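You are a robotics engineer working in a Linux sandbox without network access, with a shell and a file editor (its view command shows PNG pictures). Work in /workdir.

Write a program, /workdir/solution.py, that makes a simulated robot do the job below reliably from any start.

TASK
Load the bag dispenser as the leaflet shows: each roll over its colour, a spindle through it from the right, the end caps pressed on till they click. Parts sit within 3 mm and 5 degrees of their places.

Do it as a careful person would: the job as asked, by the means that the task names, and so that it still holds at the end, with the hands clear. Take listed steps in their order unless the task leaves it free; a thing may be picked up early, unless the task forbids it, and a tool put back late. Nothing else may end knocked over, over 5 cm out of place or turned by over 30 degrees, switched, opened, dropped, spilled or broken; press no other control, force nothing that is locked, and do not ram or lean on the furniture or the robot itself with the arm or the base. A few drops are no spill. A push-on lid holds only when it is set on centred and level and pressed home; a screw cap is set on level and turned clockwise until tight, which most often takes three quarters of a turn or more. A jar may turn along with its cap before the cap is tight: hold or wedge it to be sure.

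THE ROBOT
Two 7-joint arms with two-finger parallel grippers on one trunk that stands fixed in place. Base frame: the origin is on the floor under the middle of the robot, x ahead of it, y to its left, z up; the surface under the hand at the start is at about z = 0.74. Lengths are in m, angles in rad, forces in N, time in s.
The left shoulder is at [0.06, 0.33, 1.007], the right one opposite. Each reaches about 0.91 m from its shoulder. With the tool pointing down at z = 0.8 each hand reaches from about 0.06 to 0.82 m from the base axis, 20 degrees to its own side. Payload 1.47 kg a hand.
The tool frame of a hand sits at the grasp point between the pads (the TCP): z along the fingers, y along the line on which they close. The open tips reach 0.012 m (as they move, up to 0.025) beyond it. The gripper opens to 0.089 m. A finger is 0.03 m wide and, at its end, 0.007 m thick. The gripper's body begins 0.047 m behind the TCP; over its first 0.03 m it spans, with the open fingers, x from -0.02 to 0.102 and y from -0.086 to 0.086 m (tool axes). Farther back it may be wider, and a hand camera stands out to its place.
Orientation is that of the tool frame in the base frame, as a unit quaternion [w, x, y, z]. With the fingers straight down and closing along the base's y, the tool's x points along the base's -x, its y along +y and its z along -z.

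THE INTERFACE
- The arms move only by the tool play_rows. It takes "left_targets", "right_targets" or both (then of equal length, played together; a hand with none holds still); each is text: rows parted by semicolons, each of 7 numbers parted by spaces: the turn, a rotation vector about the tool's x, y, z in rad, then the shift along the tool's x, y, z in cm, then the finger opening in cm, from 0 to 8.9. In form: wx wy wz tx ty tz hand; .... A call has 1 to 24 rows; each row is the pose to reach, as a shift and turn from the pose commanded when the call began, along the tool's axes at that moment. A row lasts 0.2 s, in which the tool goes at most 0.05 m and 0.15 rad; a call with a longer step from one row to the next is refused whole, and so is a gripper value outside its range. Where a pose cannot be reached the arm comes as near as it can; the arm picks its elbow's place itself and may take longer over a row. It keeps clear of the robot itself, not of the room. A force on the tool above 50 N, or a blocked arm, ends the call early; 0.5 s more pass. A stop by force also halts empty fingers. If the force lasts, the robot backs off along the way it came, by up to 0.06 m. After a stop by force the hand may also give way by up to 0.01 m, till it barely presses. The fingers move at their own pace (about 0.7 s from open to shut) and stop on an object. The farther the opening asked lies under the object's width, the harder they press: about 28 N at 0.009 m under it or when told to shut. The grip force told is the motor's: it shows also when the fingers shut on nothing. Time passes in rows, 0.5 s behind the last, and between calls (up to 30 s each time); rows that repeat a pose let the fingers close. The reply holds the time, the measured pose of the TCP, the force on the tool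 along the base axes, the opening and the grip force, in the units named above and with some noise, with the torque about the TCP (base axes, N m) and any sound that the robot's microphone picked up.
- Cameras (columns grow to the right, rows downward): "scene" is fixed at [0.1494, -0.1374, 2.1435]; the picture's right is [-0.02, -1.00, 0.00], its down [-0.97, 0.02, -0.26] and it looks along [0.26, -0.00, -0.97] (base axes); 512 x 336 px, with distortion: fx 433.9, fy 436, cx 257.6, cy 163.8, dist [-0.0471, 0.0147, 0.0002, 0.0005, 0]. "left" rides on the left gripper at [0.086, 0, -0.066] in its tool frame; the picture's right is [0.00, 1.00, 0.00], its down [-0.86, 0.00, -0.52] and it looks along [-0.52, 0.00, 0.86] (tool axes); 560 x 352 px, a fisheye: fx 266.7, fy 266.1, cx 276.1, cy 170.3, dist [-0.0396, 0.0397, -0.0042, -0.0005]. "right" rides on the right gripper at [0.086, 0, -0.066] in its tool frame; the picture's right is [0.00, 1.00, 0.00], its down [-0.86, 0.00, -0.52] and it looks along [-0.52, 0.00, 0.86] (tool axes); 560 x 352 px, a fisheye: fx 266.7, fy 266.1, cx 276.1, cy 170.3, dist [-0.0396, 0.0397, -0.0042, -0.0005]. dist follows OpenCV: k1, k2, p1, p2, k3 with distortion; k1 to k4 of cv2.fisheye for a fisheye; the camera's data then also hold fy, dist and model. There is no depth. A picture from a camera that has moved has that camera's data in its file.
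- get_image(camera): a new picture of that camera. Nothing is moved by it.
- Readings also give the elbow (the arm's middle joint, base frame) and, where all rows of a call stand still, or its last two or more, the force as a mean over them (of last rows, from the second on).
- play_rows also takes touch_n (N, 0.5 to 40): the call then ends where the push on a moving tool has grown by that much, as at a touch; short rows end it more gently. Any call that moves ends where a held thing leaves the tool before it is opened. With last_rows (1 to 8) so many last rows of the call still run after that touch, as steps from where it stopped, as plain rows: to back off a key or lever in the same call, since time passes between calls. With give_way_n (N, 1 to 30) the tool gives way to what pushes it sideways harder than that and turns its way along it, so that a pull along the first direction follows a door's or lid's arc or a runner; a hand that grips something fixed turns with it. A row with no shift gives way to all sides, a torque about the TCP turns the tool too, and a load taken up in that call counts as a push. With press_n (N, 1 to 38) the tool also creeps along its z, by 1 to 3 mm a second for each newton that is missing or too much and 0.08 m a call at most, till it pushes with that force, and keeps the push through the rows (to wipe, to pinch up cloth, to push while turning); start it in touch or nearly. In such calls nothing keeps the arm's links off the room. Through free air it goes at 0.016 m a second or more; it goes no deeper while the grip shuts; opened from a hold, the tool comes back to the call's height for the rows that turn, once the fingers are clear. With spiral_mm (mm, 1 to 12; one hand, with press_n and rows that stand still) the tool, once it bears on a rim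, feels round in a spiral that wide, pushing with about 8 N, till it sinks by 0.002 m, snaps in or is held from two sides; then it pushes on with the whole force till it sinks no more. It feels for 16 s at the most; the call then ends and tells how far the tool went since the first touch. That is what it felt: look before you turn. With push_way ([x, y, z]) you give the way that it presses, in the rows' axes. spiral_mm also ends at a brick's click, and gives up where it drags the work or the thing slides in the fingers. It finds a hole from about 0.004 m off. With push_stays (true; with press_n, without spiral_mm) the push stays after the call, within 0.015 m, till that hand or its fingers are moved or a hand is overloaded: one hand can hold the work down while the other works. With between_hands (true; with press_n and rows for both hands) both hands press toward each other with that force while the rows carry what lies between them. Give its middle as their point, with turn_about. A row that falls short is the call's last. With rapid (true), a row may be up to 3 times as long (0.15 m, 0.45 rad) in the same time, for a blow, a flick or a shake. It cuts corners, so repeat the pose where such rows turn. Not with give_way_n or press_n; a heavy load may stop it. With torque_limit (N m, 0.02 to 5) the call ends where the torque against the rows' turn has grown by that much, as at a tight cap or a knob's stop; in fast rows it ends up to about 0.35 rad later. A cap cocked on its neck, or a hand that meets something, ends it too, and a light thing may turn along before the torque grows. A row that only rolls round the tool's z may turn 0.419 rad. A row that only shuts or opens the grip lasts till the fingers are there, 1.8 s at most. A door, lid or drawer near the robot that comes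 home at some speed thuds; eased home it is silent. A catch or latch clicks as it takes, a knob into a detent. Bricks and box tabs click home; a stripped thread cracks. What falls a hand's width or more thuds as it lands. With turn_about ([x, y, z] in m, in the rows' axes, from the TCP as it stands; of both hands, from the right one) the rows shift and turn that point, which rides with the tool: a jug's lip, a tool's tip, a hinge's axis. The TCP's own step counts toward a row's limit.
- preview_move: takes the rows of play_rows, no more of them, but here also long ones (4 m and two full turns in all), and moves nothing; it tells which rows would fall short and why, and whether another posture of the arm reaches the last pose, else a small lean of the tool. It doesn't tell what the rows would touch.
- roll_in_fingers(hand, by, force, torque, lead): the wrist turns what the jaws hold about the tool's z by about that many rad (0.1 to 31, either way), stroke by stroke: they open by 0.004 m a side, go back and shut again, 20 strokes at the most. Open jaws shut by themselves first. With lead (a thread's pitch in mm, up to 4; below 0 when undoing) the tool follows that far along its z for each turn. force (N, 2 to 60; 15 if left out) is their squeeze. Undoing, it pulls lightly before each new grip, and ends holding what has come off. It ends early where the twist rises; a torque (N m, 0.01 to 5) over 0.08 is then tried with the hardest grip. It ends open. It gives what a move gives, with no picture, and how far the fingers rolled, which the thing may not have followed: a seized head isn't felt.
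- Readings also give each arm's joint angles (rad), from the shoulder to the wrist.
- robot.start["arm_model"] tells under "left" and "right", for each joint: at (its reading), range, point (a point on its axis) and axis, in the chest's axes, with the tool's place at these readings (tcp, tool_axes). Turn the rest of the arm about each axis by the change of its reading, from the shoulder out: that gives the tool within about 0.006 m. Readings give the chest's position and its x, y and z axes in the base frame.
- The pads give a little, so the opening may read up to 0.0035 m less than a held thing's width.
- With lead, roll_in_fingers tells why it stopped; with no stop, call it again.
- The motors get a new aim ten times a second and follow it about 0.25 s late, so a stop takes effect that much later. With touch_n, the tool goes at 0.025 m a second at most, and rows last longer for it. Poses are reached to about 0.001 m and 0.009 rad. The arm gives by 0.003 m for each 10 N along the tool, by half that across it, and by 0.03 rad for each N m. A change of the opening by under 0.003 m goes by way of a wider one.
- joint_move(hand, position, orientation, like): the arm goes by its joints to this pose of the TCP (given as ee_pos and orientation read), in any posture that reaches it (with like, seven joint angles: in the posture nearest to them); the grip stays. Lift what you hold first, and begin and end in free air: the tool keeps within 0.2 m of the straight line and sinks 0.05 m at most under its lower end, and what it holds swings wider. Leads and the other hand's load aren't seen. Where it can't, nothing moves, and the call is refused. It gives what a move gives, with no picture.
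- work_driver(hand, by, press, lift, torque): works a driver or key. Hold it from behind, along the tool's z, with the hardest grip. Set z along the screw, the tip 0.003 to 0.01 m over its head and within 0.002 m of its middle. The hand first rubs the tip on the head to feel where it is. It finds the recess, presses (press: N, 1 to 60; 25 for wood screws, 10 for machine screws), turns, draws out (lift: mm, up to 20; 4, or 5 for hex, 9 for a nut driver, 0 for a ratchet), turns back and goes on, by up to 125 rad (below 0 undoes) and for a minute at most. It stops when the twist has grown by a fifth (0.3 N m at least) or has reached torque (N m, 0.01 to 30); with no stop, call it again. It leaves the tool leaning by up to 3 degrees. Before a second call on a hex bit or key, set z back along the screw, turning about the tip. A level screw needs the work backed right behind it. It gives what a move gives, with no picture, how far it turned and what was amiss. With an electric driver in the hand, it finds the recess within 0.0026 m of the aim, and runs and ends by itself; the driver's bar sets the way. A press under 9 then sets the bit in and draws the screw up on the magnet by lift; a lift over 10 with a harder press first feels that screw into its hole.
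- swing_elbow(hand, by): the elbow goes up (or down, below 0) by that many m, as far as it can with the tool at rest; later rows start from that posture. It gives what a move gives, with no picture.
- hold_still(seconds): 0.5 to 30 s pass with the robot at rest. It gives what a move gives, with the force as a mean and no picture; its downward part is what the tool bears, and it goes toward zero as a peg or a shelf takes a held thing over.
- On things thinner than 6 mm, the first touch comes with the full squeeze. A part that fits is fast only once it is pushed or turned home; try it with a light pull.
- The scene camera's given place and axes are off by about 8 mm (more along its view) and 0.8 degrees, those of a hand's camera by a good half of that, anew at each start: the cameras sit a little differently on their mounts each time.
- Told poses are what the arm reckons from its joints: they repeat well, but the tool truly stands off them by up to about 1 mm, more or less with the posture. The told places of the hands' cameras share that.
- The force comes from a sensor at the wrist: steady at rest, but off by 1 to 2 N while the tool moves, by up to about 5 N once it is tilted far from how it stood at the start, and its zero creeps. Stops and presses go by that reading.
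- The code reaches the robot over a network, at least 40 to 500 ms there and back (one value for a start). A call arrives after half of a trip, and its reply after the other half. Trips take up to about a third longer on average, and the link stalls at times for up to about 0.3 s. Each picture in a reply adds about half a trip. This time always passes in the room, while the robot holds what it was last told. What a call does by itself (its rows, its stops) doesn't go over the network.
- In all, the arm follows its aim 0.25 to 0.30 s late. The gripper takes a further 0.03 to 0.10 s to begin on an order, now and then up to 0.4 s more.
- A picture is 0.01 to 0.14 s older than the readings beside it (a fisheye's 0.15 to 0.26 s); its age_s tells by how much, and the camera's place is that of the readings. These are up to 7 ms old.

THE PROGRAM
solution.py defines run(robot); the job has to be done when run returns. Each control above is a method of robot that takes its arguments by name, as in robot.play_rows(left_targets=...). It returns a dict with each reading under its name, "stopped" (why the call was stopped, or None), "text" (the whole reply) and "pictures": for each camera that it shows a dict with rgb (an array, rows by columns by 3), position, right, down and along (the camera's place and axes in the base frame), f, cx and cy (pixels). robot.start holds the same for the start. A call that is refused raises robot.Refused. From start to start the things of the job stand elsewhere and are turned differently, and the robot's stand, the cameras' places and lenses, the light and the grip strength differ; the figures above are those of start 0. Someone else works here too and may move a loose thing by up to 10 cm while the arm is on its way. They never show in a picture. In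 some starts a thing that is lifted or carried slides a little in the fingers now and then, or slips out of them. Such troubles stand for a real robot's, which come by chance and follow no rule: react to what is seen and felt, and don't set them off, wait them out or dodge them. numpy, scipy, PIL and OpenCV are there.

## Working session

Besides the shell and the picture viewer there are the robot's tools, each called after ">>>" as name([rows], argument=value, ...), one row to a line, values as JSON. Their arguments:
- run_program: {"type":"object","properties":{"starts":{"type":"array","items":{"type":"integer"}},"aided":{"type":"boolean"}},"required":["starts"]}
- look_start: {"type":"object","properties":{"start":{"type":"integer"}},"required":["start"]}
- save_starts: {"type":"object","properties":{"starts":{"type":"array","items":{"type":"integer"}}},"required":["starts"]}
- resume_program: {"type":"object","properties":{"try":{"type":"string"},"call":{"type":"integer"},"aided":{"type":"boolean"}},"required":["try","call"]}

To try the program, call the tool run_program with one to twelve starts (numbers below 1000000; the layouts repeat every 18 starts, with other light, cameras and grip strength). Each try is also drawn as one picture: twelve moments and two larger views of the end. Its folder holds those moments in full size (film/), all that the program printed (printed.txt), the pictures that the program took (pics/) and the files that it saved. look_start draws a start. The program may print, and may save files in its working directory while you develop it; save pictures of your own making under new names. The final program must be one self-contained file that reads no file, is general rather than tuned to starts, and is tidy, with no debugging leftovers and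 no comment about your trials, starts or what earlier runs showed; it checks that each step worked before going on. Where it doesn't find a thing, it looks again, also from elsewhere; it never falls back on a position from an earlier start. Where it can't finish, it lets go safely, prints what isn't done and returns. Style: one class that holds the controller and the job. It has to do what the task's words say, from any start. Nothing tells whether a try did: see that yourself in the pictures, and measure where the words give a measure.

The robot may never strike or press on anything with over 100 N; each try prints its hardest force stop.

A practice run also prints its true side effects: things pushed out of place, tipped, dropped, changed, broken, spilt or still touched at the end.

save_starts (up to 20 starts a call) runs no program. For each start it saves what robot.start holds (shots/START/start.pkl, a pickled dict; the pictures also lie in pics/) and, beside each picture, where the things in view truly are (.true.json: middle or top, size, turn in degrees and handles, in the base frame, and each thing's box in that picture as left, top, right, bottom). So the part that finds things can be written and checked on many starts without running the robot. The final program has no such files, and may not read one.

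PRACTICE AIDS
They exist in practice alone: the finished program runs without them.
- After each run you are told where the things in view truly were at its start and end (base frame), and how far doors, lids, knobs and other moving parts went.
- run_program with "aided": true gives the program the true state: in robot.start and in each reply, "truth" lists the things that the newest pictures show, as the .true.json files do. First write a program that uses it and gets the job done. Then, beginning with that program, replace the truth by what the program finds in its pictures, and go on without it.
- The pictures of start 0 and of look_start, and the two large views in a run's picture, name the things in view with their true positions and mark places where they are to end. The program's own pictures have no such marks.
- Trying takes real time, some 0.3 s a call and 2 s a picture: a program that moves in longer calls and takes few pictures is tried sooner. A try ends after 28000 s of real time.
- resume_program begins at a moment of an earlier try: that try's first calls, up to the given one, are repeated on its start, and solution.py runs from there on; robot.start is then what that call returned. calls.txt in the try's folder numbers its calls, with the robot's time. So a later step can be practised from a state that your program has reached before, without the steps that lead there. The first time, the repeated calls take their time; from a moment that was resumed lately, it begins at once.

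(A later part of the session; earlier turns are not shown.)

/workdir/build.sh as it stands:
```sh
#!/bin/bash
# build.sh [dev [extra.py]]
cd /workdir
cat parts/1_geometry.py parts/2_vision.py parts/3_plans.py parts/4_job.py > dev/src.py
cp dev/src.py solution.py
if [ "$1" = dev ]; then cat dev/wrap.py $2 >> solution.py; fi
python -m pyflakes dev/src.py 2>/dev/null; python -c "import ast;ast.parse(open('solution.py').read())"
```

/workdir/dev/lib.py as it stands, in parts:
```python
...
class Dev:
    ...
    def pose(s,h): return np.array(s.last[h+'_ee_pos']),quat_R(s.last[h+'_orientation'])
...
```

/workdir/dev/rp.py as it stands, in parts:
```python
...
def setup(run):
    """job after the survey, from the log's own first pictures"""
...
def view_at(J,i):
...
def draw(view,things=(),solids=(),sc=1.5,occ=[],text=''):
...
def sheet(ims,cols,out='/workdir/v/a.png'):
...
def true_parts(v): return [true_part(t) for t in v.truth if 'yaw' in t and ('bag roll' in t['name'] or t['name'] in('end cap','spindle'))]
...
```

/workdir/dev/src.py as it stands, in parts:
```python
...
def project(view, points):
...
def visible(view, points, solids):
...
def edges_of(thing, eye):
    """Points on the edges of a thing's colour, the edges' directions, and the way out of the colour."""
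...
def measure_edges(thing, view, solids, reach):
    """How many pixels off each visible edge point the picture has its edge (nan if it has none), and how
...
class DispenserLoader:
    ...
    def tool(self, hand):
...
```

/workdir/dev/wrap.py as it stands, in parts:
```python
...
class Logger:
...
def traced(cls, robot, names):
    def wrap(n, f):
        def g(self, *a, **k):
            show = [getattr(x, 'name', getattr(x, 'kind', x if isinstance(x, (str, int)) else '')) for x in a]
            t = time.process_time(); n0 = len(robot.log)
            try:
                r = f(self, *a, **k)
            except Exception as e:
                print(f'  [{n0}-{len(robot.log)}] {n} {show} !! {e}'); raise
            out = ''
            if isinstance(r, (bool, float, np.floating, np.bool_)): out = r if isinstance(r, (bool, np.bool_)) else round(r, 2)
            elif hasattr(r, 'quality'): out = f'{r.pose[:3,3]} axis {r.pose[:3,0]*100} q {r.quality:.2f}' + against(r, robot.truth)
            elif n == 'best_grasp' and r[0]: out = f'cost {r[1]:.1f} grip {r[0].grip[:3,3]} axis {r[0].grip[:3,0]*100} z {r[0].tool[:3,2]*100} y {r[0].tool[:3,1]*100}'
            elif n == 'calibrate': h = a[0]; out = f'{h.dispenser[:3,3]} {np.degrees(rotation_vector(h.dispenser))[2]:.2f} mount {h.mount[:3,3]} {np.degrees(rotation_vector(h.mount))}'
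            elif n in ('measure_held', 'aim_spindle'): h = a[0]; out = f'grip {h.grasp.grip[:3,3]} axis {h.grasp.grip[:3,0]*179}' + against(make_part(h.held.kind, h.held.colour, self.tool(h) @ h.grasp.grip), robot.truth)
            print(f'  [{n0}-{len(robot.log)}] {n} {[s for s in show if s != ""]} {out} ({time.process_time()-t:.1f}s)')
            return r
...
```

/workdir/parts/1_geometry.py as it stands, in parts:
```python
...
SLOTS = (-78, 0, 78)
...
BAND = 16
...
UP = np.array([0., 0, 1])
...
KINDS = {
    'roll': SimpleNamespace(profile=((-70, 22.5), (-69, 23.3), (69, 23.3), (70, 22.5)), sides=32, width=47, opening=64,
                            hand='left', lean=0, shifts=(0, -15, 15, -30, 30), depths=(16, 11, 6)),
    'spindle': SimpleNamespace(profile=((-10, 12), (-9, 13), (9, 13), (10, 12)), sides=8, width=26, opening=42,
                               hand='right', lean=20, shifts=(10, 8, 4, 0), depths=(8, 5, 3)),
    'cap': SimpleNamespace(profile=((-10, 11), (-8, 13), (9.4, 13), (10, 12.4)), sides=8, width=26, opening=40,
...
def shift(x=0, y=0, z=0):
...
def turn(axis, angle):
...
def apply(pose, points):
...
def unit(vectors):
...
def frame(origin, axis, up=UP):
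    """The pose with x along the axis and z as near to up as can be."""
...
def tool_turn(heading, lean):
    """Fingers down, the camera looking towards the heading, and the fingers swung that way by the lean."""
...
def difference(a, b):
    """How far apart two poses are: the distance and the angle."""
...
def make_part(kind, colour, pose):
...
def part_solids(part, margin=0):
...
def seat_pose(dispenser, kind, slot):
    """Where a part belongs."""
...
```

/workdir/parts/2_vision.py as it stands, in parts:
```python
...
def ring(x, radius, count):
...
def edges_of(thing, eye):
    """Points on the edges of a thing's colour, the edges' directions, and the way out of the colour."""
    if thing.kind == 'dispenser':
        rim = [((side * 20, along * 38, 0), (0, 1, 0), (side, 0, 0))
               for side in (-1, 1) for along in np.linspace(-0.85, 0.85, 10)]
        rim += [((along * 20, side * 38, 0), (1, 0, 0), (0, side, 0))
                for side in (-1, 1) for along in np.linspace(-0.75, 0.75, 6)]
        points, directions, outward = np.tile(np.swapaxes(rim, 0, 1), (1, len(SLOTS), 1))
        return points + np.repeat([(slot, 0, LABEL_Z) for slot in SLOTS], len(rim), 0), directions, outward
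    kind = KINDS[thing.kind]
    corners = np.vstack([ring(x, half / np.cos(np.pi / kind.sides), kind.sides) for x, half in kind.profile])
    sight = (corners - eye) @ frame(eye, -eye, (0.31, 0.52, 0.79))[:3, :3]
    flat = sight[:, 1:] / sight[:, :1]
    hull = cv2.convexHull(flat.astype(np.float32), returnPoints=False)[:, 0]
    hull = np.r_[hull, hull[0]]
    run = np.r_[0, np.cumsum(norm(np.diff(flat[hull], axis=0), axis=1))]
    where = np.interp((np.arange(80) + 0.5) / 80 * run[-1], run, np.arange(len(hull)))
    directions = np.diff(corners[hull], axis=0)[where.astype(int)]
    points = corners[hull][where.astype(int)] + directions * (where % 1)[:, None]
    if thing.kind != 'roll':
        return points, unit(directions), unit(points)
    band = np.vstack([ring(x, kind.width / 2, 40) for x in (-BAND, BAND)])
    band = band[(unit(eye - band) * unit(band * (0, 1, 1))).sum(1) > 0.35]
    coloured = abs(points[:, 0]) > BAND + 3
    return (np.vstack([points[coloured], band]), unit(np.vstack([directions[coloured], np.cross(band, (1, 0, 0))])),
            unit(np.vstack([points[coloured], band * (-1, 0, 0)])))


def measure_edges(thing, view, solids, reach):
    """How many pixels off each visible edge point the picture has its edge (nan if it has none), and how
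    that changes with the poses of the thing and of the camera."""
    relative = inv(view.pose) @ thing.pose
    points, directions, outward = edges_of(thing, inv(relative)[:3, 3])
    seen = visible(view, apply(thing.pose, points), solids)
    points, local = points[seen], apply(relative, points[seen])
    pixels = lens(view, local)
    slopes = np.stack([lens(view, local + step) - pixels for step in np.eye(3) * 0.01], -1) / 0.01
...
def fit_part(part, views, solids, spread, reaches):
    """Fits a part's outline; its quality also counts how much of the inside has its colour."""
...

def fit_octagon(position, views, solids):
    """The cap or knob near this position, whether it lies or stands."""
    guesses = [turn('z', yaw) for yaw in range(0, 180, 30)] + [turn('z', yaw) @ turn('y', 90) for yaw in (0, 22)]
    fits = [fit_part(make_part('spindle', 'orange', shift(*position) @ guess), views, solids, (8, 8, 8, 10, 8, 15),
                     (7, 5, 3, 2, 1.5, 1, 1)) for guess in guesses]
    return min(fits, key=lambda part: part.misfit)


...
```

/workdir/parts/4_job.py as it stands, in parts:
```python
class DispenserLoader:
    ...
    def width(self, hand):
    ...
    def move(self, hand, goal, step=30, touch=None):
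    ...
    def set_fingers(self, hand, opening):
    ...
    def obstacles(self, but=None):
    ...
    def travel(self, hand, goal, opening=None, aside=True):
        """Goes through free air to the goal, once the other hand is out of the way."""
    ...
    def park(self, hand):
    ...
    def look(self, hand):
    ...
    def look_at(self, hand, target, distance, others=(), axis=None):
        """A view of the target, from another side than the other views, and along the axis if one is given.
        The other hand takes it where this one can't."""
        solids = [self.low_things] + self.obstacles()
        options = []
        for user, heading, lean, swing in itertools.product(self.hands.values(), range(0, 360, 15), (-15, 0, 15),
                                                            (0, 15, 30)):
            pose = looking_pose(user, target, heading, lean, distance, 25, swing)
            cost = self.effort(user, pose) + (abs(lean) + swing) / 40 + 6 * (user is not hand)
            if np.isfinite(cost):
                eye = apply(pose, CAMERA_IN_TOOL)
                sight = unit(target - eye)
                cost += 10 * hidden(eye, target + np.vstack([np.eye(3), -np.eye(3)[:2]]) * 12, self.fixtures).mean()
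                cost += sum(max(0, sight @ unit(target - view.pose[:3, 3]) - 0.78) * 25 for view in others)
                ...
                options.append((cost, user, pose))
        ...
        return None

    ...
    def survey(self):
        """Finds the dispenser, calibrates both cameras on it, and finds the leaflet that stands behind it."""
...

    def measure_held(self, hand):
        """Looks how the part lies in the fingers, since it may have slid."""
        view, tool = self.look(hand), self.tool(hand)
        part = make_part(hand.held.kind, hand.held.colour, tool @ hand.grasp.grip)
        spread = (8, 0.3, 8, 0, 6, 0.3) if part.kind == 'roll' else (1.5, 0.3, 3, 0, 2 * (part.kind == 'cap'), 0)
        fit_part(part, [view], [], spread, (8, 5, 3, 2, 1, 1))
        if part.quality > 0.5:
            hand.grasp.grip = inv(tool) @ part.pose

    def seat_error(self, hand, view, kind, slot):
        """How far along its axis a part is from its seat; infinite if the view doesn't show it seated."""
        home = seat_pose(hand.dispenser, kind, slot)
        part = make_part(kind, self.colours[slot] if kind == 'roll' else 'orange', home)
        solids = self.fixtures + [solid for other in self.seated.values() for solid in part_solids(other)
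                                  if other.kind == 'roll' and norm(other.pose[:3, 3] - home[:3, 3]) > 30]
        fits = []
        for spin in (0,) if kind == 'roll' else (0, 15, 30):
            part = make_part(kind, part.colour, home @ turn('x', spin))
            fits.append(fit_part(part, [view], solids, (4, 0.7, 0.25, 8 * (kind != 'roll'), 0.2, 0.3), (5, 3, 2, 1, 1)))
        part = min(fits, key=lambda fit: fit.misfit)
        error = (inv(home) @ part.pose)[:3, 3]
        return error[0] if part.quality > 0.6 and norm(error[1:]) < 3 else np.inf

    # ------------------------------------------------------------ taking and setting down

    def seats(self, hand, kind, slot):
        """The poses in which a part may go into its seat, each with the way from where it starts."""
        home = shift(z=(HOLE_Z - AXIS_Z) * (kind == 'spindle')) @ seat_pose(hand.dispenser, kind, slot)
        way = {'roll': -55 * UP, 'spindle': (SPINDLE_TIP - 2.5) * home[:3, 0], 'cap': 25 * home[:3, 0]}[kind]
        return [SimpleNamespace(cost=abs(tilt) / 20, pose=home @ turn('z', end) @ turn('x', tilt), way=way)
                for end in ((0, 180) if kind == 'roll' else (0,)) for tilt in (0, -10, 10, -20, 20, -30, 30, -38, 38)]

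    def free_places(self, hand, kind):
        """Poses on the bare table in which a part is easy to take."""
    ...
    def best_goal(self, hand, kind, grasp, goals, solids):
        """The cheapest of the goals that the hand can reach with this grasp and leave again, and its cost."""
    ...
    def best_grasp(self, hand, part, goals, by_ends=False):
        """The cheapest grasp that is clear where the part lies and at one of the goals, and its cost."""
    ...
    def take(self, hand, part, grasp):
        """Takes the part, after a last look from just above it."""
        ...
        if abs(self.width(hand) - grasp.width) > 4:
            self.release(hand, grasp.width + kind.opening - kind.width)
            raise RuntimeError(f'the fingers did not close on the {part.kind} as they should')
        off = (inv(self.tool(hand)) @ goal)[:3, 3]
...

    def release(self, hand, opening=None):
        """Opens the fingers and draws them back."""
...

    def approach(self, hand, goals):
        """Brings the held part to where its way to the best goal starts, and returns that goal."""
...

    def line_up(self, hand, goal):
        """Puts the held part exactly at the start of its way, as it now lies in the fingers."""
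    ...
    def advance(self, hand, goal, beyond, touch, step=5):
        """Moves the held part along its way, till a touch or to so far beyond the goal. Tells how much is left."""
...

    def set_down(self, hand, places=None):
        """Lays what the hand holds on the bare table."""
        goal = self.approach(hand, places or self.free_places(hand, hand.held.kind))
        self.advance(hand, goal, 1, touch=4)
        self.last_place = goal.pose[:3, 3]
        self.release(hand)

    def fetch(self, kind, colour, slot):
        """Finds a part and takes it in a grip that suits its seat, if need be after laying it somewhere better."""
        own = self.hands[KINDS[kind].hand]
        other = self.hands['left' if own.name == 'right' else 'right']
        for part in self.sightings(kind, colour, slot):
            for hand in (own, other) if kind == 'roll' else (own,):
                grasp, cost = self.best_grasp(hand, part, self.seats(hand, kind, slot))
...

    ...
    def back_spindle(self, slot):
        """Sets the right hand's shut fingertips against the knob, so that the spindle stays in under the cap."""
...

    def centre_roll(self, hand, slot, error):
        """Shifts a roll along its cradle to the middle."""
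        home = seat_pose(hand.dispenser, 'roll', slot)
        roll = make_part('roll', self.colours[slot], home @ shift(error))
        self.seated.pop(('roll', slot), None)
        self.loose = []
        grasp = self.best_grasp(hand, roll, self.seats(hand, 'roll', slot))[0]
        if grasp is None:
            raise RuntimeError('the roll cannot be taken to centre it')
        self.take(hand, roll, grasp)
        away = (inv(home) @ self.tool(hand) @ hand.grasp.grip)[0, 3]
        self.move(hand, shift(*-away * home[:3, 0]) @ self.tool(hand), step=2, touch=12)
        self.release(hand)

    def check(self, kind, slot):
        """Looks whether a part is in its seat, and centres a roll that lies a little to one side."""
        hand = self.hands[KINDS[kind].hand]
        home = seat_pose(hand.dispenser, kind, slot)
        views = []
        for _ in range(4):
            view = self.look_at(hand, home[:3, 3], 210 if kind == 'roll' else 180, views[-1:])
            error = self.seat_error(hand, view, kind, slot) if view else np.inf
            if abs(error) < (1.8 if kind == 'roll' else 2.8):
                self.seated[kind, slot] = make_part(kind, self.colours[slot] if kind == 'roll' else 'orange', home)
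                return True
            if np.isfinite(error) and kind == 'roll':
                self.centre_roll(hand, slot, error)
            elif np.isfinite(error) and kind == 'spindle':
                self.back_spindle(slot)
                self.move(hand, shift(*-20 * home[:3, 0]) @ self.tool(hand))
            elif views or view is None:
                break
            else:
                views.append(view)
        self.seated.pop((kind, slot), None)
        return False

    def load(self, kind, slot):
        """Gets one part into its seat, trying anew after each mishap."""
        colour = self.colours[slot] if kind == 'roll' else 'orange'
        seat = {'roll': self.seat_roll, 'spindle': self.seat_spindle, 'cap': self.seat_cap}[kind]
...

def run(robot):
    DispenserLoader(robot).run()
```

View /workdir/v/a.png

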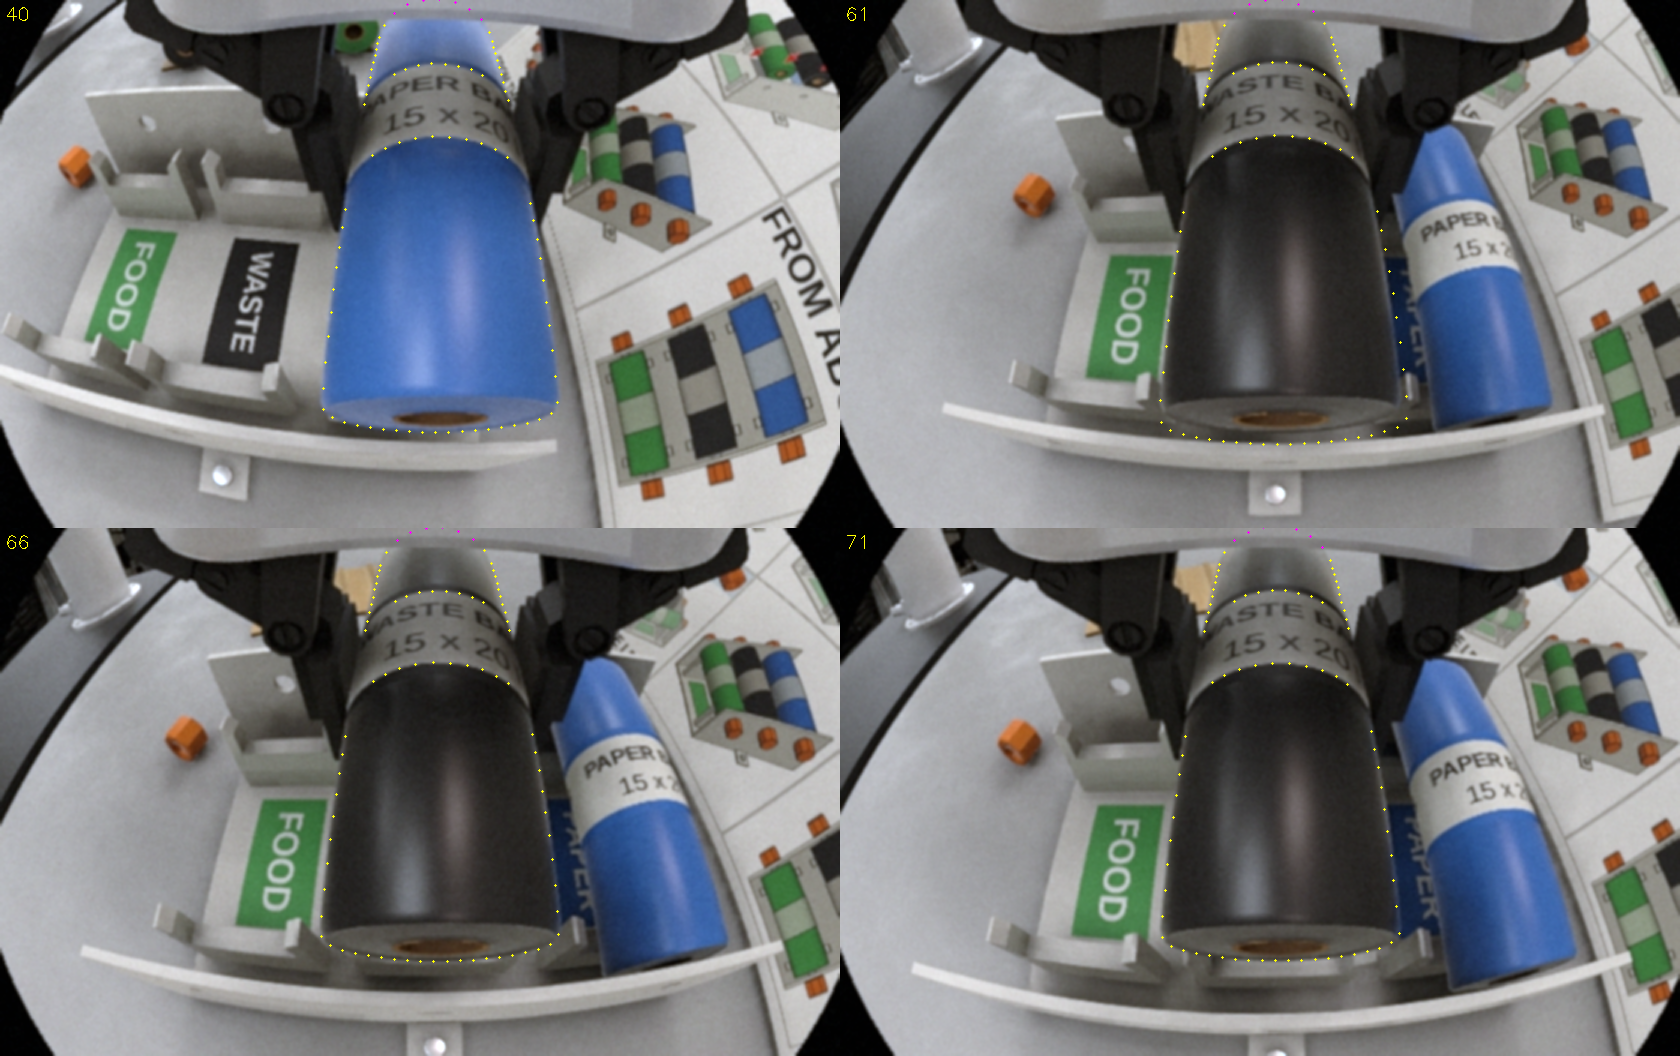

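```bash
cd /workdir; python - <<'E'
s=open('parts/2_vision.py').read()
old=s[s.index("    band = np.vstack([ring(x, kind.width / 2, 40)"):s.index("def measure_edges")]
new='''    # The band's edges, and the rim of a black roll's end, which shines when it is seen at a flat angle.
    end, radius = kind.profile[-1]
    rims = [(x, kind.width / 2, -np.sign(x)) for x in (-BAND, BAND)]
    if thing.colour == 'black' and 0.05 < (abs(eye[0]) - end) / norm(eye[1:]) < 0.4:
        rims.append((np.sign(eye[0]) * end, radius, np.sign(eye[0])))
    rim = np.vstack([ring(x, half, 40) for x, half, _ in rims])
    outward = np.repeat([(side, 0, 0) for *_, side in rims], 40, 0)
    facing = (unit(eye - rim) * unit(rim * (0, 1, 1))).sum(1) > 0.35
    coloured = abs(points[:, 0]) > BAND + 3
    return (np.vstack([points[coloured], rim[facing]]),
            unit(np.vstack([directions[coloured], np.cross(rim[facing], (1, 0, 0))])),
            unit(np.vstack([points[coloured], outward[facing]])))


'''
open('parts/2_vision.py','w').write(s.replace(old,new))
E
./build.sh dev; cd dev; cat > t5.py <<'E'
from rp import *
J=setup('007')
ims=[]
for i,c in ((40,'blue'),(61,'black'),(66,'black'),(71,'black')):
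    v=view_at(J,i); t=[p for p in true_parts(v) if p.colour==c][0]
    grip=shift(0,0,7.4)@tool_turn(0,0).T
    F=[]; t0=time.time()
    for dx in (0,-4,4,-8,8,-12,12):
      for dz in (0,-5,5,10):
        p=make_part('roll',c,v.tool@shift(dx,0,dz)@grip)
        F.append(fit_part(p,[v],[],(8,.5,8,0,6,.3),(4,3,2,1,1)))
    F.sort(key=lambda p:p.misfit); last=None; n=0
    for p in F:
        g=inv(v.tool)@p.pose
        if last is None or norm(g[:3,3]-last)>.7:
            print(i,g[:3,3],g[:3,0]*100,'err',p.pose[:3,3]-t.pose[:3,3],round(p.quality,2),round(p.misfit,2)); n+=1
        last=g[:3,3]
        if n>2: break
    print(time.time()-t0)
    ims.append(draw(v,[F[0]],sc=1.5))
sheet(ims,2)
E
python t5.py
```

```text
40 [2.54 0.65 5.  ] [-99.95   0.13  -3.04] err [-0.98 -1.93  1.25] 0.97 0.34
40 [3.26 0.64 4.62] [-99.96   0.16  -2.64] err [-1.04 -2.65  1.62] 0.72 0.83
40 [5.73 0.66 3.7 ] [-99.94   0.18  -3.39] err [-1.22 -5.12  2.52] 0.66 0.92
0.2908899784088135
61 [1.29 0.86 4.92] [-99.85  -0.03  -5.54] err [-0.84  0.5   1.48] 0.7 0.95
61 [6.74 0.92 2.91] [-99.87  -0.16  -5.16] err [-0.9  -4.94  3.48] 0.57 1.12
61 [-1.48  0.65  6.52] [-99.77   0.52  -6.69] err [-0.63  3.28 -0.13] 0.48 1.26
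0.2938392162322998
66 [2.71 1.15 4.6 ] [-99.99  -0.24  -1.61] err [-0.47 -1.21  2.04] 0.79 0.77
66 [1.08 1.25 5.12] [-99.86   0.06  -5.23] err [-0.56  0.45  1.63] 0.67 0.99
66 [11.34  0.69  7.19] [-99.76   0.58  -6.85] err [-0.07 -9.67 -1.08] 0.55 1.16
0.29416775703430176
71 [2.82 1.02 4.54] [-99.97  -0.17  -2.36] err [-1.13 -1.34  1.6 ] 0.84 0.71
71 [1.67 1.06 4.93] [-99.88  -0.03  -4.87] err [-1.15 -0.16  1.27] 0.75 0.9
71 [15.58  1.16  4.98] [-99.93  -0.17  -3.81] err [ -1.46 -14.04   0.42] 0.53 1.12
0.29918360710144043
```

```bash
cd /workdir/dev; cat > t6.py <<'E'
from rp import *
J=setup('007')
ims=[]
for i,c in ((40,'blue'),(61,'black'),(71,'black')):
    v=view_at(J,i)
    grip=shift(2.6,.7,4.9)@tool_turn(0,0).T@turn('y',0)
    p=make_part('roll',c,v.tool@grip)
    fit_part(p,[v],[],(.5,.5,.5,0,2,.3),(1.5,1,1))
    rel=inv(v.pose)@p.pose; pts,d,o=edges_of(p,inv(rel)[:3,3]); pts=pts[visible(v,apply(p.pose,pts),[])]
    e=measure_edges(p,v,[],2)
    sc=4
    im=cv2.resize(np.clip(v.rgb[...,::-1]**.6*190,0,255).astype(np.uint8),None,fx=sc,fy=sc,interpolation=cv2.INTER_CUBIC)
    im=np.ascontiguousarray(im[::-1,::-1]); H,W=im.shape[:2]
    for u,g in zip(project(v,apply(p.pose,pts)),e.gaps):
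        u=(W-1-int((u[0]+.5)*sc),H-1-int((u[1]+.5)*sc)); cv2.circle(im,u,2,(0,255,255) if abs(g)<1.2 else (0,0,255),-1)
        if not abs(g)<1.2: cv2.putText(im,'%.0f'%g if np.isfinite(g) else 'n',(u[0]+3,u[1]-3),0,.45,(0,0,255),1)
    ims.append(im[:1250,800:1550])
sheet(ims,3)
E
python t6.py
```

```text
(no output)
```

View /workdir/v/a.png

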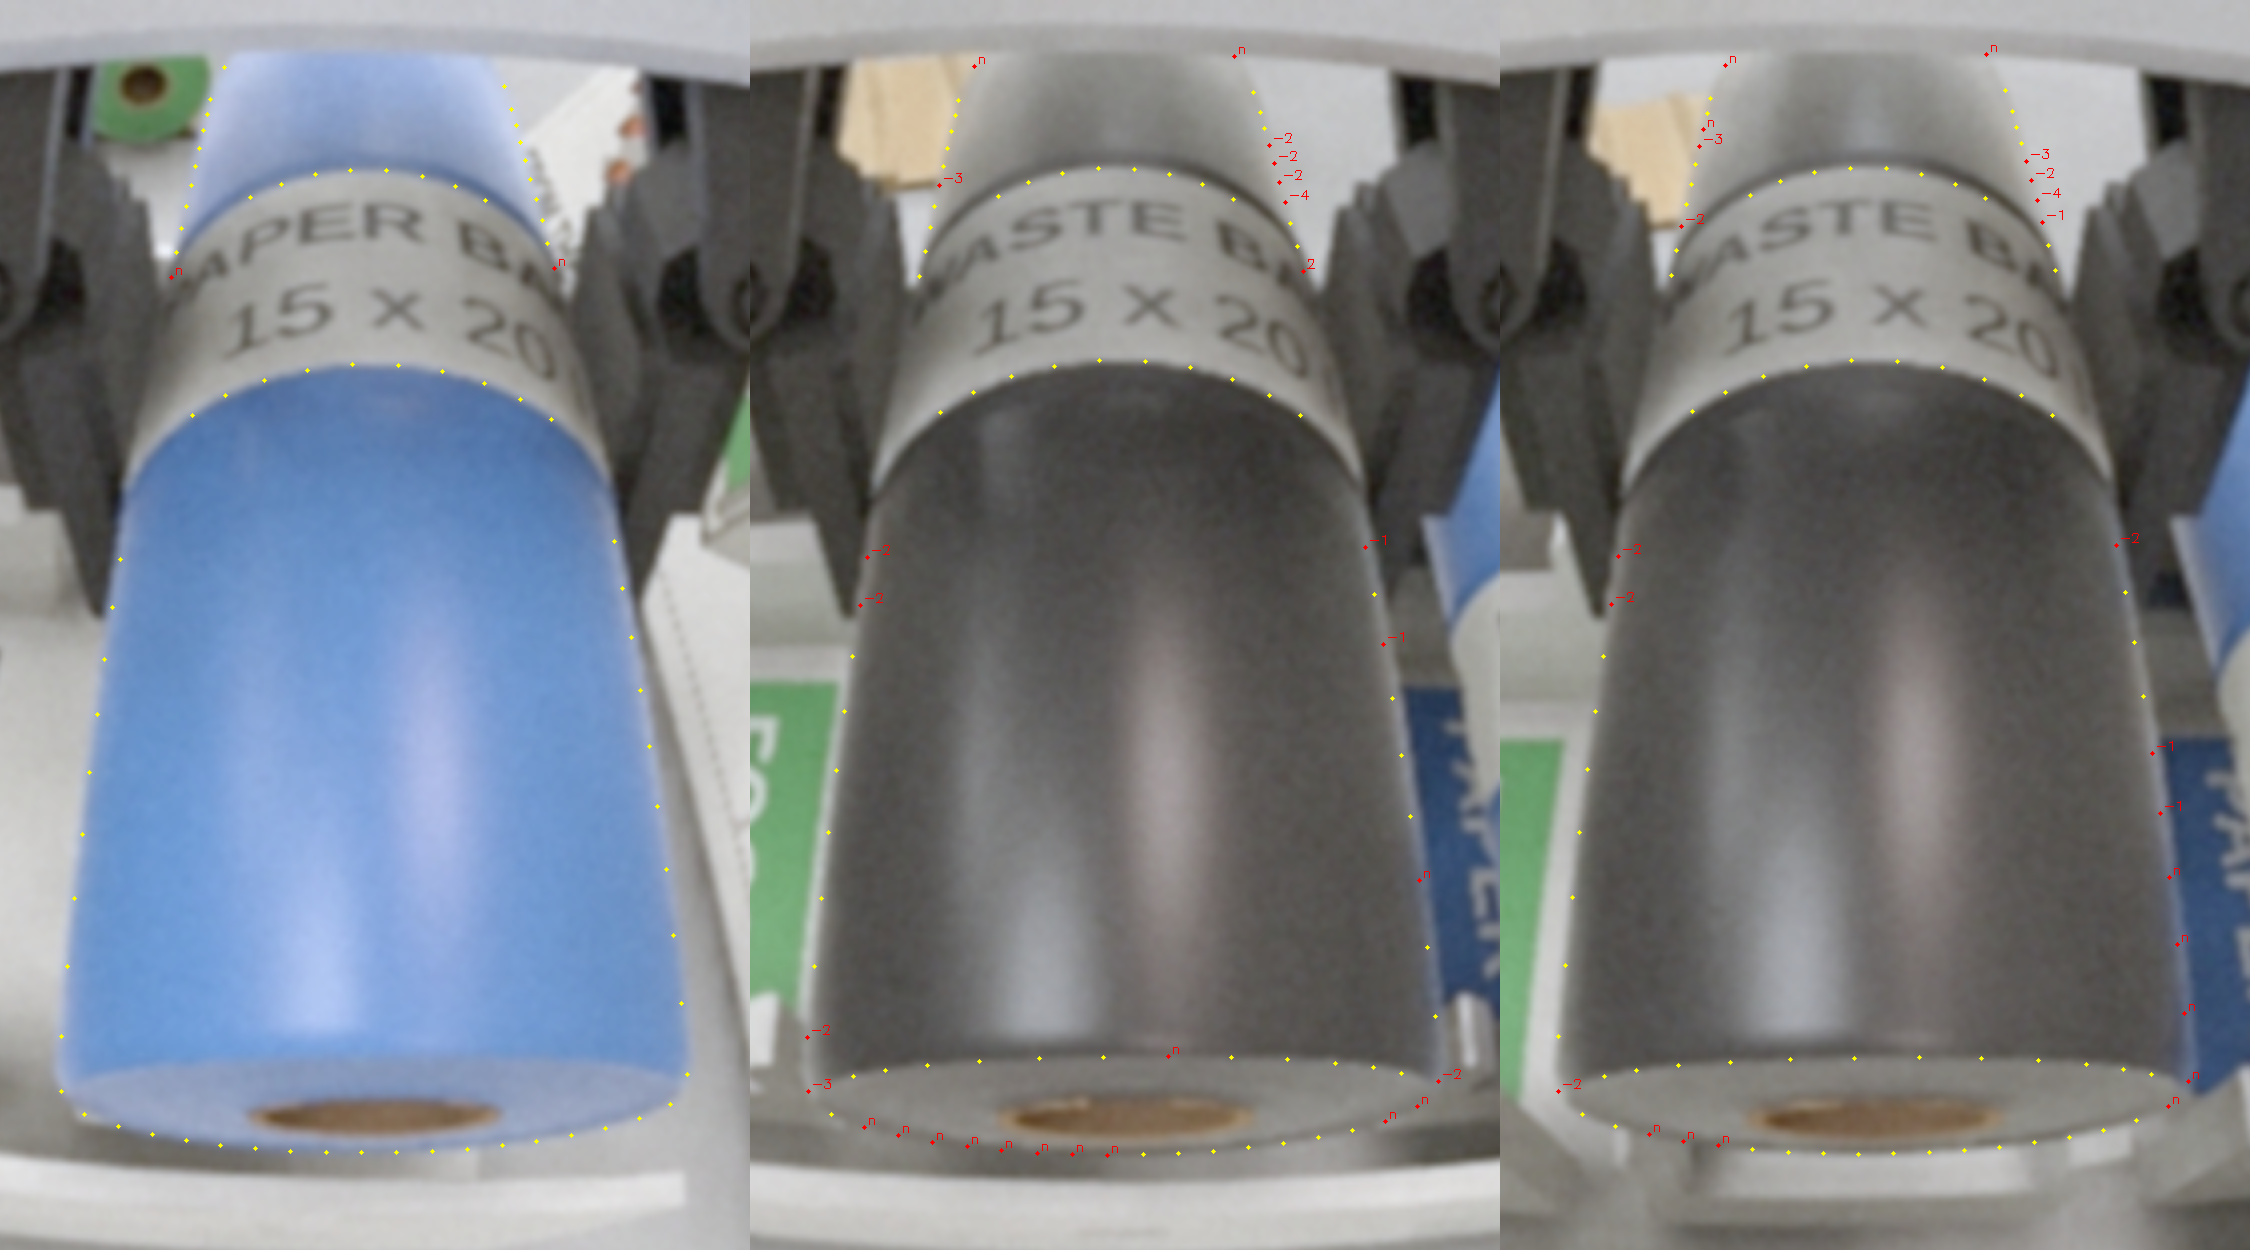

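```bash
cd /workdir/dev; cat > t5.py <<'E'
from rp import *
J=setup('007')
rng=np.random.default_rng(0)
for i,c in ((40,'blue'),(61,'black'),(66,'black'),(71,'black')):
  v=view_at(J,i); t=[p for p in true_parts(v) if p.colour==c][0]
  for rep in range(4):
    grip=shift(2.6+rng.uniform(-7,7),0,5-rng.uniform(-2,8))@turn('y',rng.uniform(-6,6))@tool_turn(0,0).T
    F=[]; t0=time.time()
    for dx in range(-9,10,3):
      for dz in range(-3,13,3):
        p=make_part('roll',c,v.tool@shift(dx,0,dz)@grip)
        F.append(fit_part(p,[v],[],(4,.7,4,0,6,.3),(2,1.5,1,1,1)))
    F.sort(key=lambda p:p.misfit); last=None; n=0; out=''
    for p in F:
        g=inv(v.tool)@p.pose
        if last is None or norm(g[:3,3]-last)>1:
            out+=f'{g[:3,3]} {g[2,0]*57:.1f} {p.quality:.2f} {p.misfit:.2f} | '; n+=1
        last=g[:3,3]
        if n>2: break
    print(i,out,round(time.time()-t0,1))
E
python t5.py
```

```text
40 [2.56 0.66 4.99] -1.7 0.97 0.34 | [5.75 0.68 3.67] -2.0 0.69 0.86 | [-2.18  0.63  7.38] -4.4 0.62 1.01 |  0.4
40 [2.56 0.65 5.  ] -1.7 0.97 0.34 | [5.65 0.67 3.73] -1.9 0.66 0.85 | [-2.12  0.61  6.59] -0.8 0.62 0.96 |  0.4
40 [2.56 0.65 4.98] -1.7 0.97 0.34 | [5.65 0.67 3.72] -1.8 0.68 0.85 | [2.54 0.42 3.83] -0.7 0.65 0.91 |  0.4
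40 [2.56 0.66 4.98] -1.7 0.97 0.34 | [5.79 0.67 3.66] -2.0 0.67 0.85 | [-2.24  0.62  7.42] -4.4 0.62 1.01 |  0.4
61 [2.95 0.98 4.42] -1.1 0.72 0.87 | [5.81 0.54 2.74] -0.4 0.56 1.13 | [5.   0.38 4.87] 2.1 0.56 1.21 |  0.5
61 [1.25 0.9  4.94] -3.2 0.72 0.95 | [5.79 0.54 2.74] -0.5 0.56 1.13 | [-0.16  0.76  8.1 ] 1.0 0.51 1.25 |  0.4
61 [1.26 0.89 4.94] -3.2 0.72 0.94 | [7.16 0.85 2.65] -4.2 0.61 1.08 | [5.84 0.54 2.71] -0.5 0.56 1.13 |  0.4
61 [2.85 0.95 4.46] -1.2 0.73 0.89 | [1.12 0.92 5.05] -3.1 0.61 1.03 | [5.81 0.53 2.74] -0.5 0.56 1.13 |  0.4
66 [2.08 1.42 6.54] 1.2 0.58 1.19 | [ 2.49 -0.78  0.3 ] 4.3 0.45 1.30 | [3.6  0.77 4.24] 0.2 0.43 1.32 |  0.4
66 [2.72 1.27 4.6 ] -0.9 0.78 0.75 | [1.34 1.4  5.05] -2.7 0.64 1.06 | [2.76 1.49 4.65] -0.8 0.65 1.10 |  0.4
66 [2.72 1.27 4.59] -0.9 0.78 0.76 | [0.96 1.2  5.16] -3.2 0.63 0.97 | [11.47  0.91  7.07] -3.5 0.53 1.13 |  0.4
66 [2.73 1.31 4.61] -0.9 0.78 0.76 | [1.04 1.33 5.14] -3.1 0.70 0.96 | [11.34  1.43  4.81] -2.2 0.55 1.14 |  0.4
71 [2.06 0.97 6.97] 1.6 0.52 1.18 | [2.76 0.99 4.56] -1.4 0.60 1.20 | [8.57 0.36 1.31] 0.5 0.51 1.32 |  0.4
71 [2.82 1.06 4.55] -1.3 0.83 0.69 | [1.77 1.16 4.92] -2.6 0.74 0.89 | [15.41  1.24  5.08] -2.6 0.50 1.18 |  0.4
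71 [2.81 1.06 4.55] -1.4 0.82 0.69 | [1.8  1.13 4.88] -2.6 0.75 0.95 | [15.48  1.25  5.08] -2.4 0.53 1.11 |  0.4
71 [2.82 1.07 4.54] -1.3 0.82 0.69 | [1.68 1.14 4.94] -2.7 0.68 0.99 | [2.79 1.01 4.51] -1.4 0.70 1.07 |  0.4
```

```bash
cd /workdir; python - <<'E'
import re
def sub(path, old, new):
    s=open(path).read(); assert s.count(old)==1,(path,old[:60],s.count(old)); open(path,'w').write(s.replace(old,new))
def between(path,a,b,new):
    s=open(path).read(); i=s.index(a); j=s.index(b,i); open(path,'w').write(s[:i]+new+s[j:])
V='parts/2_vision.py'; Jb='parts/4_job.py'
sub(V,'''def fit_octagon(position''','''def fit_near(part, guesses, views, solids, spread):
    """The best fit from these guesses, which are given in the part's frame; of two alike, the nearer one."""
    fits = [fit_part(make_part(part.kind, part.colour, part.pose @ guess), views, solids, spread, (2, 1.5, 1, 1, 1))
            for guess in guesses]
    return min(fits, key=lambda fit: fit.misfit + 0.012 * sum(difference(fit.pose, part.pose)))


def fit_octagon(position''')
between(Jb,'    def measure_held','    # ------------------------------------------------------------ taking','''    def measure_held(self, hand):
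        """Looks how the part lies in the fingers, since it may have slid."""
        view, tool, grip = self.look(hand), self.tool(hand), hand.grasp.grip
        part = make_part(hand.held.kind, hand.held.colour, tool @ grip)
        if part.kind == 'roll':
            slides, pitches, spread = range(-9, 10, 3), (-6, 0, 6), (4, 0.7, 4, 0, 6, 0.3)
        else:
            slides, pitches, spread = (-3, 0, 3), (0,), (1.5, 0.5, 3, 0, 2 * (part.kind == 'cap'), 0)
        guesses = [inv(grip) @ shift(x, 0, z) @ grip @ turn('y', pitch)
                   for x in slides for z in range(-3, 13, 3) for pitch in pitches]
        part = fit_near(part, guesses, [view], [], spread)
        if part.quality > 0.5:
            hand.grasp.grip = inv(tool) @ part.pose

    def seat_error(self, hand, view, kind, slot):
        """How far a part is off its seat, in the seat's frame; infinite if the view doesn't show it there."""
        home = seat_pose(hand.dispenser, kind, slot)
        solids = self.fixtures + [solid for other in self.seated.values() for solid in part_solids(other)
                                  if other.kind == 'roll' and norm(other.pose[:3, 3] - home[:3, 3]) > 30]
        if kind == 'roll':
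            guesses, spread = [shift(x, y) for x in (-3, 0, 3) for y in (-2, 0, 2)], (3, 2, 0.25, 0, 0.2, 1)
        else:
            guesses = [shift(x) @ turn('x', spin) for x in (-9, -6, -3, 0) for spin in (-15, 0, 15)]
            spread = (3, 1, 0.25, 8, 0.2, 0.3)
        part = fit_near(make_part(kind, self.colour(kind, slot), home), guesses, [view], solids, spread)
        error = (inv(home) @ part.pose)[:3, 3]
        return error if part.quality > 0.6 and norm(error[1:]) < 4.5 else np.full(3, np.inf)

    def colour(self, kind, slot):
        return self.colours[slot] if kind == 'roll' else 'orange'

''')
sub(Jb,'''(abs(lean) + swing) / 40 + 6 * (user is not hand)''','''(abs(lean) + swing) / 40 + 6 * (user is not hand) + 12 * bool(user.held)''')
between(Jb,'    def release','    def approach','''    def release(self, hand):
        """Opens the fingers, at first by so little that a round part can't roll off, and draws them back."""
        kind = KINDS[hand.held.kind]
        hand.held = None
        self.set_fingers(hand, self.width(hand) + 2.5)
        self.set_fingers(hand, hand.grasp.width + kind.opening - kind.width)
        self.move(hand, self.tool(hand) @ shift(z=-60), step=20)

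''')
sub(Jb,'''            self.release(hand, grasp.width + kind.opening - kind.width)
''','''            self.set_fingers(hand, grasp.width + kind.opening - kind.width)
            self.move(hand, self.tool(hand) @ shift(z=-60), step=20)
''')
between(Jb,'    def set_down','    def fetch','''    def set_down(self, hand, places=None):
        """Lays what the hand holds on the bare table, or else back where it was taken from."""
        places = places or self.free_places(hand, hand.held.kind)
        if self.best_goal(hand, hand.held.kind, hand.grasp, places, self.obstacles())[0]:
            goal = self.approach(hand, places)
        else:
            goal = SimpleNamespace(pose=hand.grasp.tool @ hand.grasp.grip, way=60 * hand.grasp.tool[:3, 2])
            self.travel(hand, hand.grasp.tool @ shift(z=-60))
        self.advance(hand, goal, 1, touch=4)
        self.last_place = goal.pose[:3, 3]
        self.release(hand)

''')
between(Jb,'    def centre_roll','def run(robot)','''    def centre_roll(self, hand, slot, error):
        """Shifts a roll to the middle of its cradle."""
        home = seat_pose(hand.dispenser, 'roll', slot)
        roll = make_part('roll', self.colours[slot], home @ shift(*error))
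        self.loose = []
        grasp = self.best_grasp(hand, roll, self.seats(hand, 'roll', slot))[0]
        if grasp is None:
            raise RuntimeError('the roll cannot be taken to centre it')
        self.take(hand, roll, grasp)
        try:
            level = frame(home[:3, 3], home[:3, 0] * np.sign(home[:3, 0] @ (self.tool(hand) @ grasp.grip)[:3, 0]),
                          (self.tool(hand) @ grasp.grip)[:3, 2])
            goal = SimpleNamespace(pose=level, way=-1.5 * UP)
            self.line_up(hand, goal)
            self.advance(hand, goal, 2, touch=3, step=1)
        finally:
            if hand.held:
                self.release(hand)

    def check(self, kind, slot):
        """Looks whether a part is in its seat, and puts right a roll or spindle that is a little off."""
        hand = self.hands[KINDS[kind].hand]
        home = seat_pose(hand.dispenser, kind, slot)
        self.seated.pop((kind, slot), None)
        views = []
        for allowed in (1.8, 2, 2.4, 2.8):
            view = self.look_at(hand, home[:3, 3], 210 if kind == 'roll' else 180, views[-1:])
            if view is None or len(views) > 1:
                break
            error = self.seat_error(hand, view, kind, slot)
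            if norm(error[:2]) < allowed or (kind != 'roll' and abs(error[0]) < 2.5):
                self.seated[kind, slot] = make_part(kind, self.colour(kind, slot), home)
                return True
            if np.isinf(error[0]) or kind == 'cap':
                views.append(view)
            elif kind == 'roll':
                self.centre_roll(hand, slot, error)
            else:
                self.back_spindle(slot)
                self.move(hand, shift(*-20 * home[:3, 0]) @ self.tool(hand))
        return False

    def load(self, kind, slot):
        """Gets one part into its seat, trying anew after each mishap."""
        seat = {'roll': self.seat_roll, 'spindle': self.seat_spindle, 'cap': self.seat_cap}[kind]
        self.last_place, self.failed_grasps = None, []
        for _ in range(8):
            try:
                self.put_away()
                seat(self.fetch(kind, self.colour(kind, slot), slot), slot)
                self.last_place = seat_pose(self.dispenser, kind, slot)[:3, 3]
                if self.check(kind, slot):
                    return True
                print(f'The {kind} is not seen in its seat.')
            except (RuntimeError, self.robot.Refused) as trouble:
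                print(f'Trying again: {trouble}.')
        return False

    def put_away(self):
        for hand in self.hands.values():
            if hand.held:
                self.set_down(hand)

    def run(self):
        self.survey()
        for kind, slots in (('roll', SLOTS[::-1]), ('spindle', SLOTS), ('cap', SLOTS)):
            for slot in slots:
                if not self.load(kind, slot):
                    return
        for hand in self.hands.values():
            self.park(hand)


''')
sub('dev/wrap.py',"elif hasattr(r, 'quality')","elif isinstance(r, np.ndarray): out = r\n            elif hasattr(r, 'quality')")
E
./build.sh dev
```

```text
(no output)
```

>>> run_program(starts=[19], aided=true)

```text
start 19: the program ran to its end; ended at 1925 s after 909 calls; force stops 1, the hardest at 55 N; side effects: none; picture: runs/008_start19/film.png
truly, at the start (base frame, m): green bag roll middle [0.563, 0.254, 0.769], turned 13.0 degrees; spindle middle [0.432, -0.356, 0.761], turned 12.0 degrees; black bag roll middle [0.411, 0.218, 0.769], turned 13.0 degrees; spindle middle [0.491, -0.343, 0.761], turned 12.0 degrees; blue bag roll middle [0.487, 0.236, 0.769], turned 13.0 degrees; spindle middle [0.548, -0.331, 0.761], turned -168.0 degrees; end cap middle [0.392, 0.008, 0.753], turned 70.0 degrees; end cap middle [0.601, 0.04, 0.753], turned 90.0 degrees; end cap middle [0.539, 0.093, 0.753], turned 111.0 degrees; roll board middle [0.487, 0.236, 0.744], turned -77.0 degrees; spindle rest middle [0.489, -0.336, 0.752], turned -78.0 degrees
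truly, at the end (base frame, m): green bag roll middle [0.481, -0.075, 0.797], turned 4.0 degrees; spindle middle [0.638, -0.08, 0.797], turned 0.0 degrees; black bag roll middle [0.56, -0.075, 0.797], turned 0.0 degrees; spindle middle [0.482, -0.081, 0.797], turned 180.0 degrees; blue bag roll middle [0.638, -0.078, 0.797], turned 0.0 degrees; spindle middle [0.561, -0.08, 0.797], turned 0.0 degrees; end cap middle [0.561, 0.014, 0.797], turned 0.0 degrees; end cap middle [0.638, 0.014, 0.797], turned 0.0 degrees; end cap middle [0.482, 0.014, 0.797], turned 180.0 degrees; spindle rest middle [0.487, -0.336, 0.752], turned -77.0 degrees; squeegee strip middle [0.525, -0.515, 0.747], turned -2.0 degrees; hair comb middle [0.525, -0.56, 0.754], turned 2.0 degrees; yellow cloth middle [0.372, 0.686, 0.757], its own corners [[0.291, 0.713, 0.741], [0.308, 0.633, 0.741], [0.489, 0.638, 0.741], [0.344, 0.76, 0.769]], 28% lying open; roll board middle [0.486, 0.236, 0.744], turned -77.0 degrees; pink cloth middle [0.542, 0.688, 0.759], its own corners [[0.475, 0.747, 0.741], [0.534, 0.701, 0.741], [0.563, 0.57, 0.741], [0.501, 0.745, 0.753]], 22% lying open; front castor middle [0.652, -0.509, 0.747], turned 3.0 degrees
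-584] inspect ['cap', 'orange']  (2.6s)
  [586-592] inspect ['cap', 'orange']  (2.7s)
  [592-599] inspect ['cap', 'orange']  (1.9s)
  [599-606] inspect ['cap', 'orange']  (1.8s)
  [610-616] inspect ['cap', 'orange']  (2.7s)
  [616-622] inspect ['cap', 'orange']  (2.7s)
  [638-646] inspect ['cap', 'orange']  (1.3s)
  [646-652] inspect ['cap', 'orange']  (1.4s)
  [652-659] inspect ['cap', 'orange']  (1.7s)
  [661-668] inspect ['cap', 'orange']  (1.4s)
  [668-674] inspect ['cap', 'orange']  (1.4s)
  [674-680] inspect ['cap', 'orange']  (1.4s)
Trying again: the left hand did not get there: out of reach.
  [684-690] inspect ['cap', 'orange']  (3.2s)
  [690-697] inspect ['cap', 'orange']  (3.5s)
  [699-705] inspect ['cap', 'orange']  (3.6s)
  [707-714] inspect ['cap', 'orange']  (3.6s)
  [714-720] inspect ['cap', 'orange']  (3.8s)
  [722-728] inspect ['cap', 'orange']  (3.2s)
  [728-734] inspect ['cap', 'orange']  (2.2s)
  [734-740] inspect ['cap', 'orange']  (2.3s)
  [744-750] inspect ['cap', 'orange']  (3.5s)
  [750-756] inspect ['cap', 'orange']  (3.3s)
  [772-780] inspect ['cap', 'orange']  (1.6s)
  [780-786] inspect ['cap', 'orange']  (1.6s)
  [786-792] inspect ['cap', 'orange']  (1.6s)
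  [794-800] inspect ['cap', 'orange']  (1.6s)
  [800-806] inspect ['cap', 'orange']  (2.0s)
  [806-812] inspect ['cap', 'orange']  (1.7s)
Trying again: the left hand did not get there: out of reach.
  [816-822] inspect ['cap', 'orange']  (3.3s)
  [822-829] inspect ['cap', 'orange']  (3.5s)
  [831-838] inspect ['cap', 'orange']  (3.0s)
  [840-846] inspect ['cap', 'orange']  (3.1s)
  [846-852] inspect ['cap', 'orange']  (3.5s)
  [854-860] inspect ['cap', 'orange']  (3.3s)
  [860-866] inspect ['cap', 'orange']  (2.3s)
  [868-874] inspect ['cap', 'orange']  (3.5s)
  [876-882] inspect ['cap', 'orange']  (3.6s)
  [882-889] inspect ['cap', 'orange'] [600.1  39.  753.8] axis [   2. -100.    2.] q 0.98 | err [-0.9 -1.   0.8] yaw 1.1 tilt 90 (3.2s)
  [889-889] best_grasp ['left', 'cap'] cost 0.8 grip [-10.   0.  18.] axis [-100.    0.    0.] z [   2.1   -2.  -100. ] y [100.    2.    2.1] (0.3s)
  [889-894] take ['left', 'cap']  (0.1s)
  [895-898] back_spindle [78]  (0.0s)
  [898-899] measure_held ['left'] grip [-10.7  -0.9  19.2] axis [-179.     0.     1.1] | err [-1.1 -2.5 -0.4] yaw 114.1 tilt 89 (0.2s)
  [901-902] advance ['left', 5] -1.89 (0.0s)
  [909-909] seat_error ['left', 'cap', 78] [1.7 0.8 0.1] (0.1s)
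  [440-909] load ['cap', 78] True (156.1s)
calls 910 pictures 312 cpu 207
```

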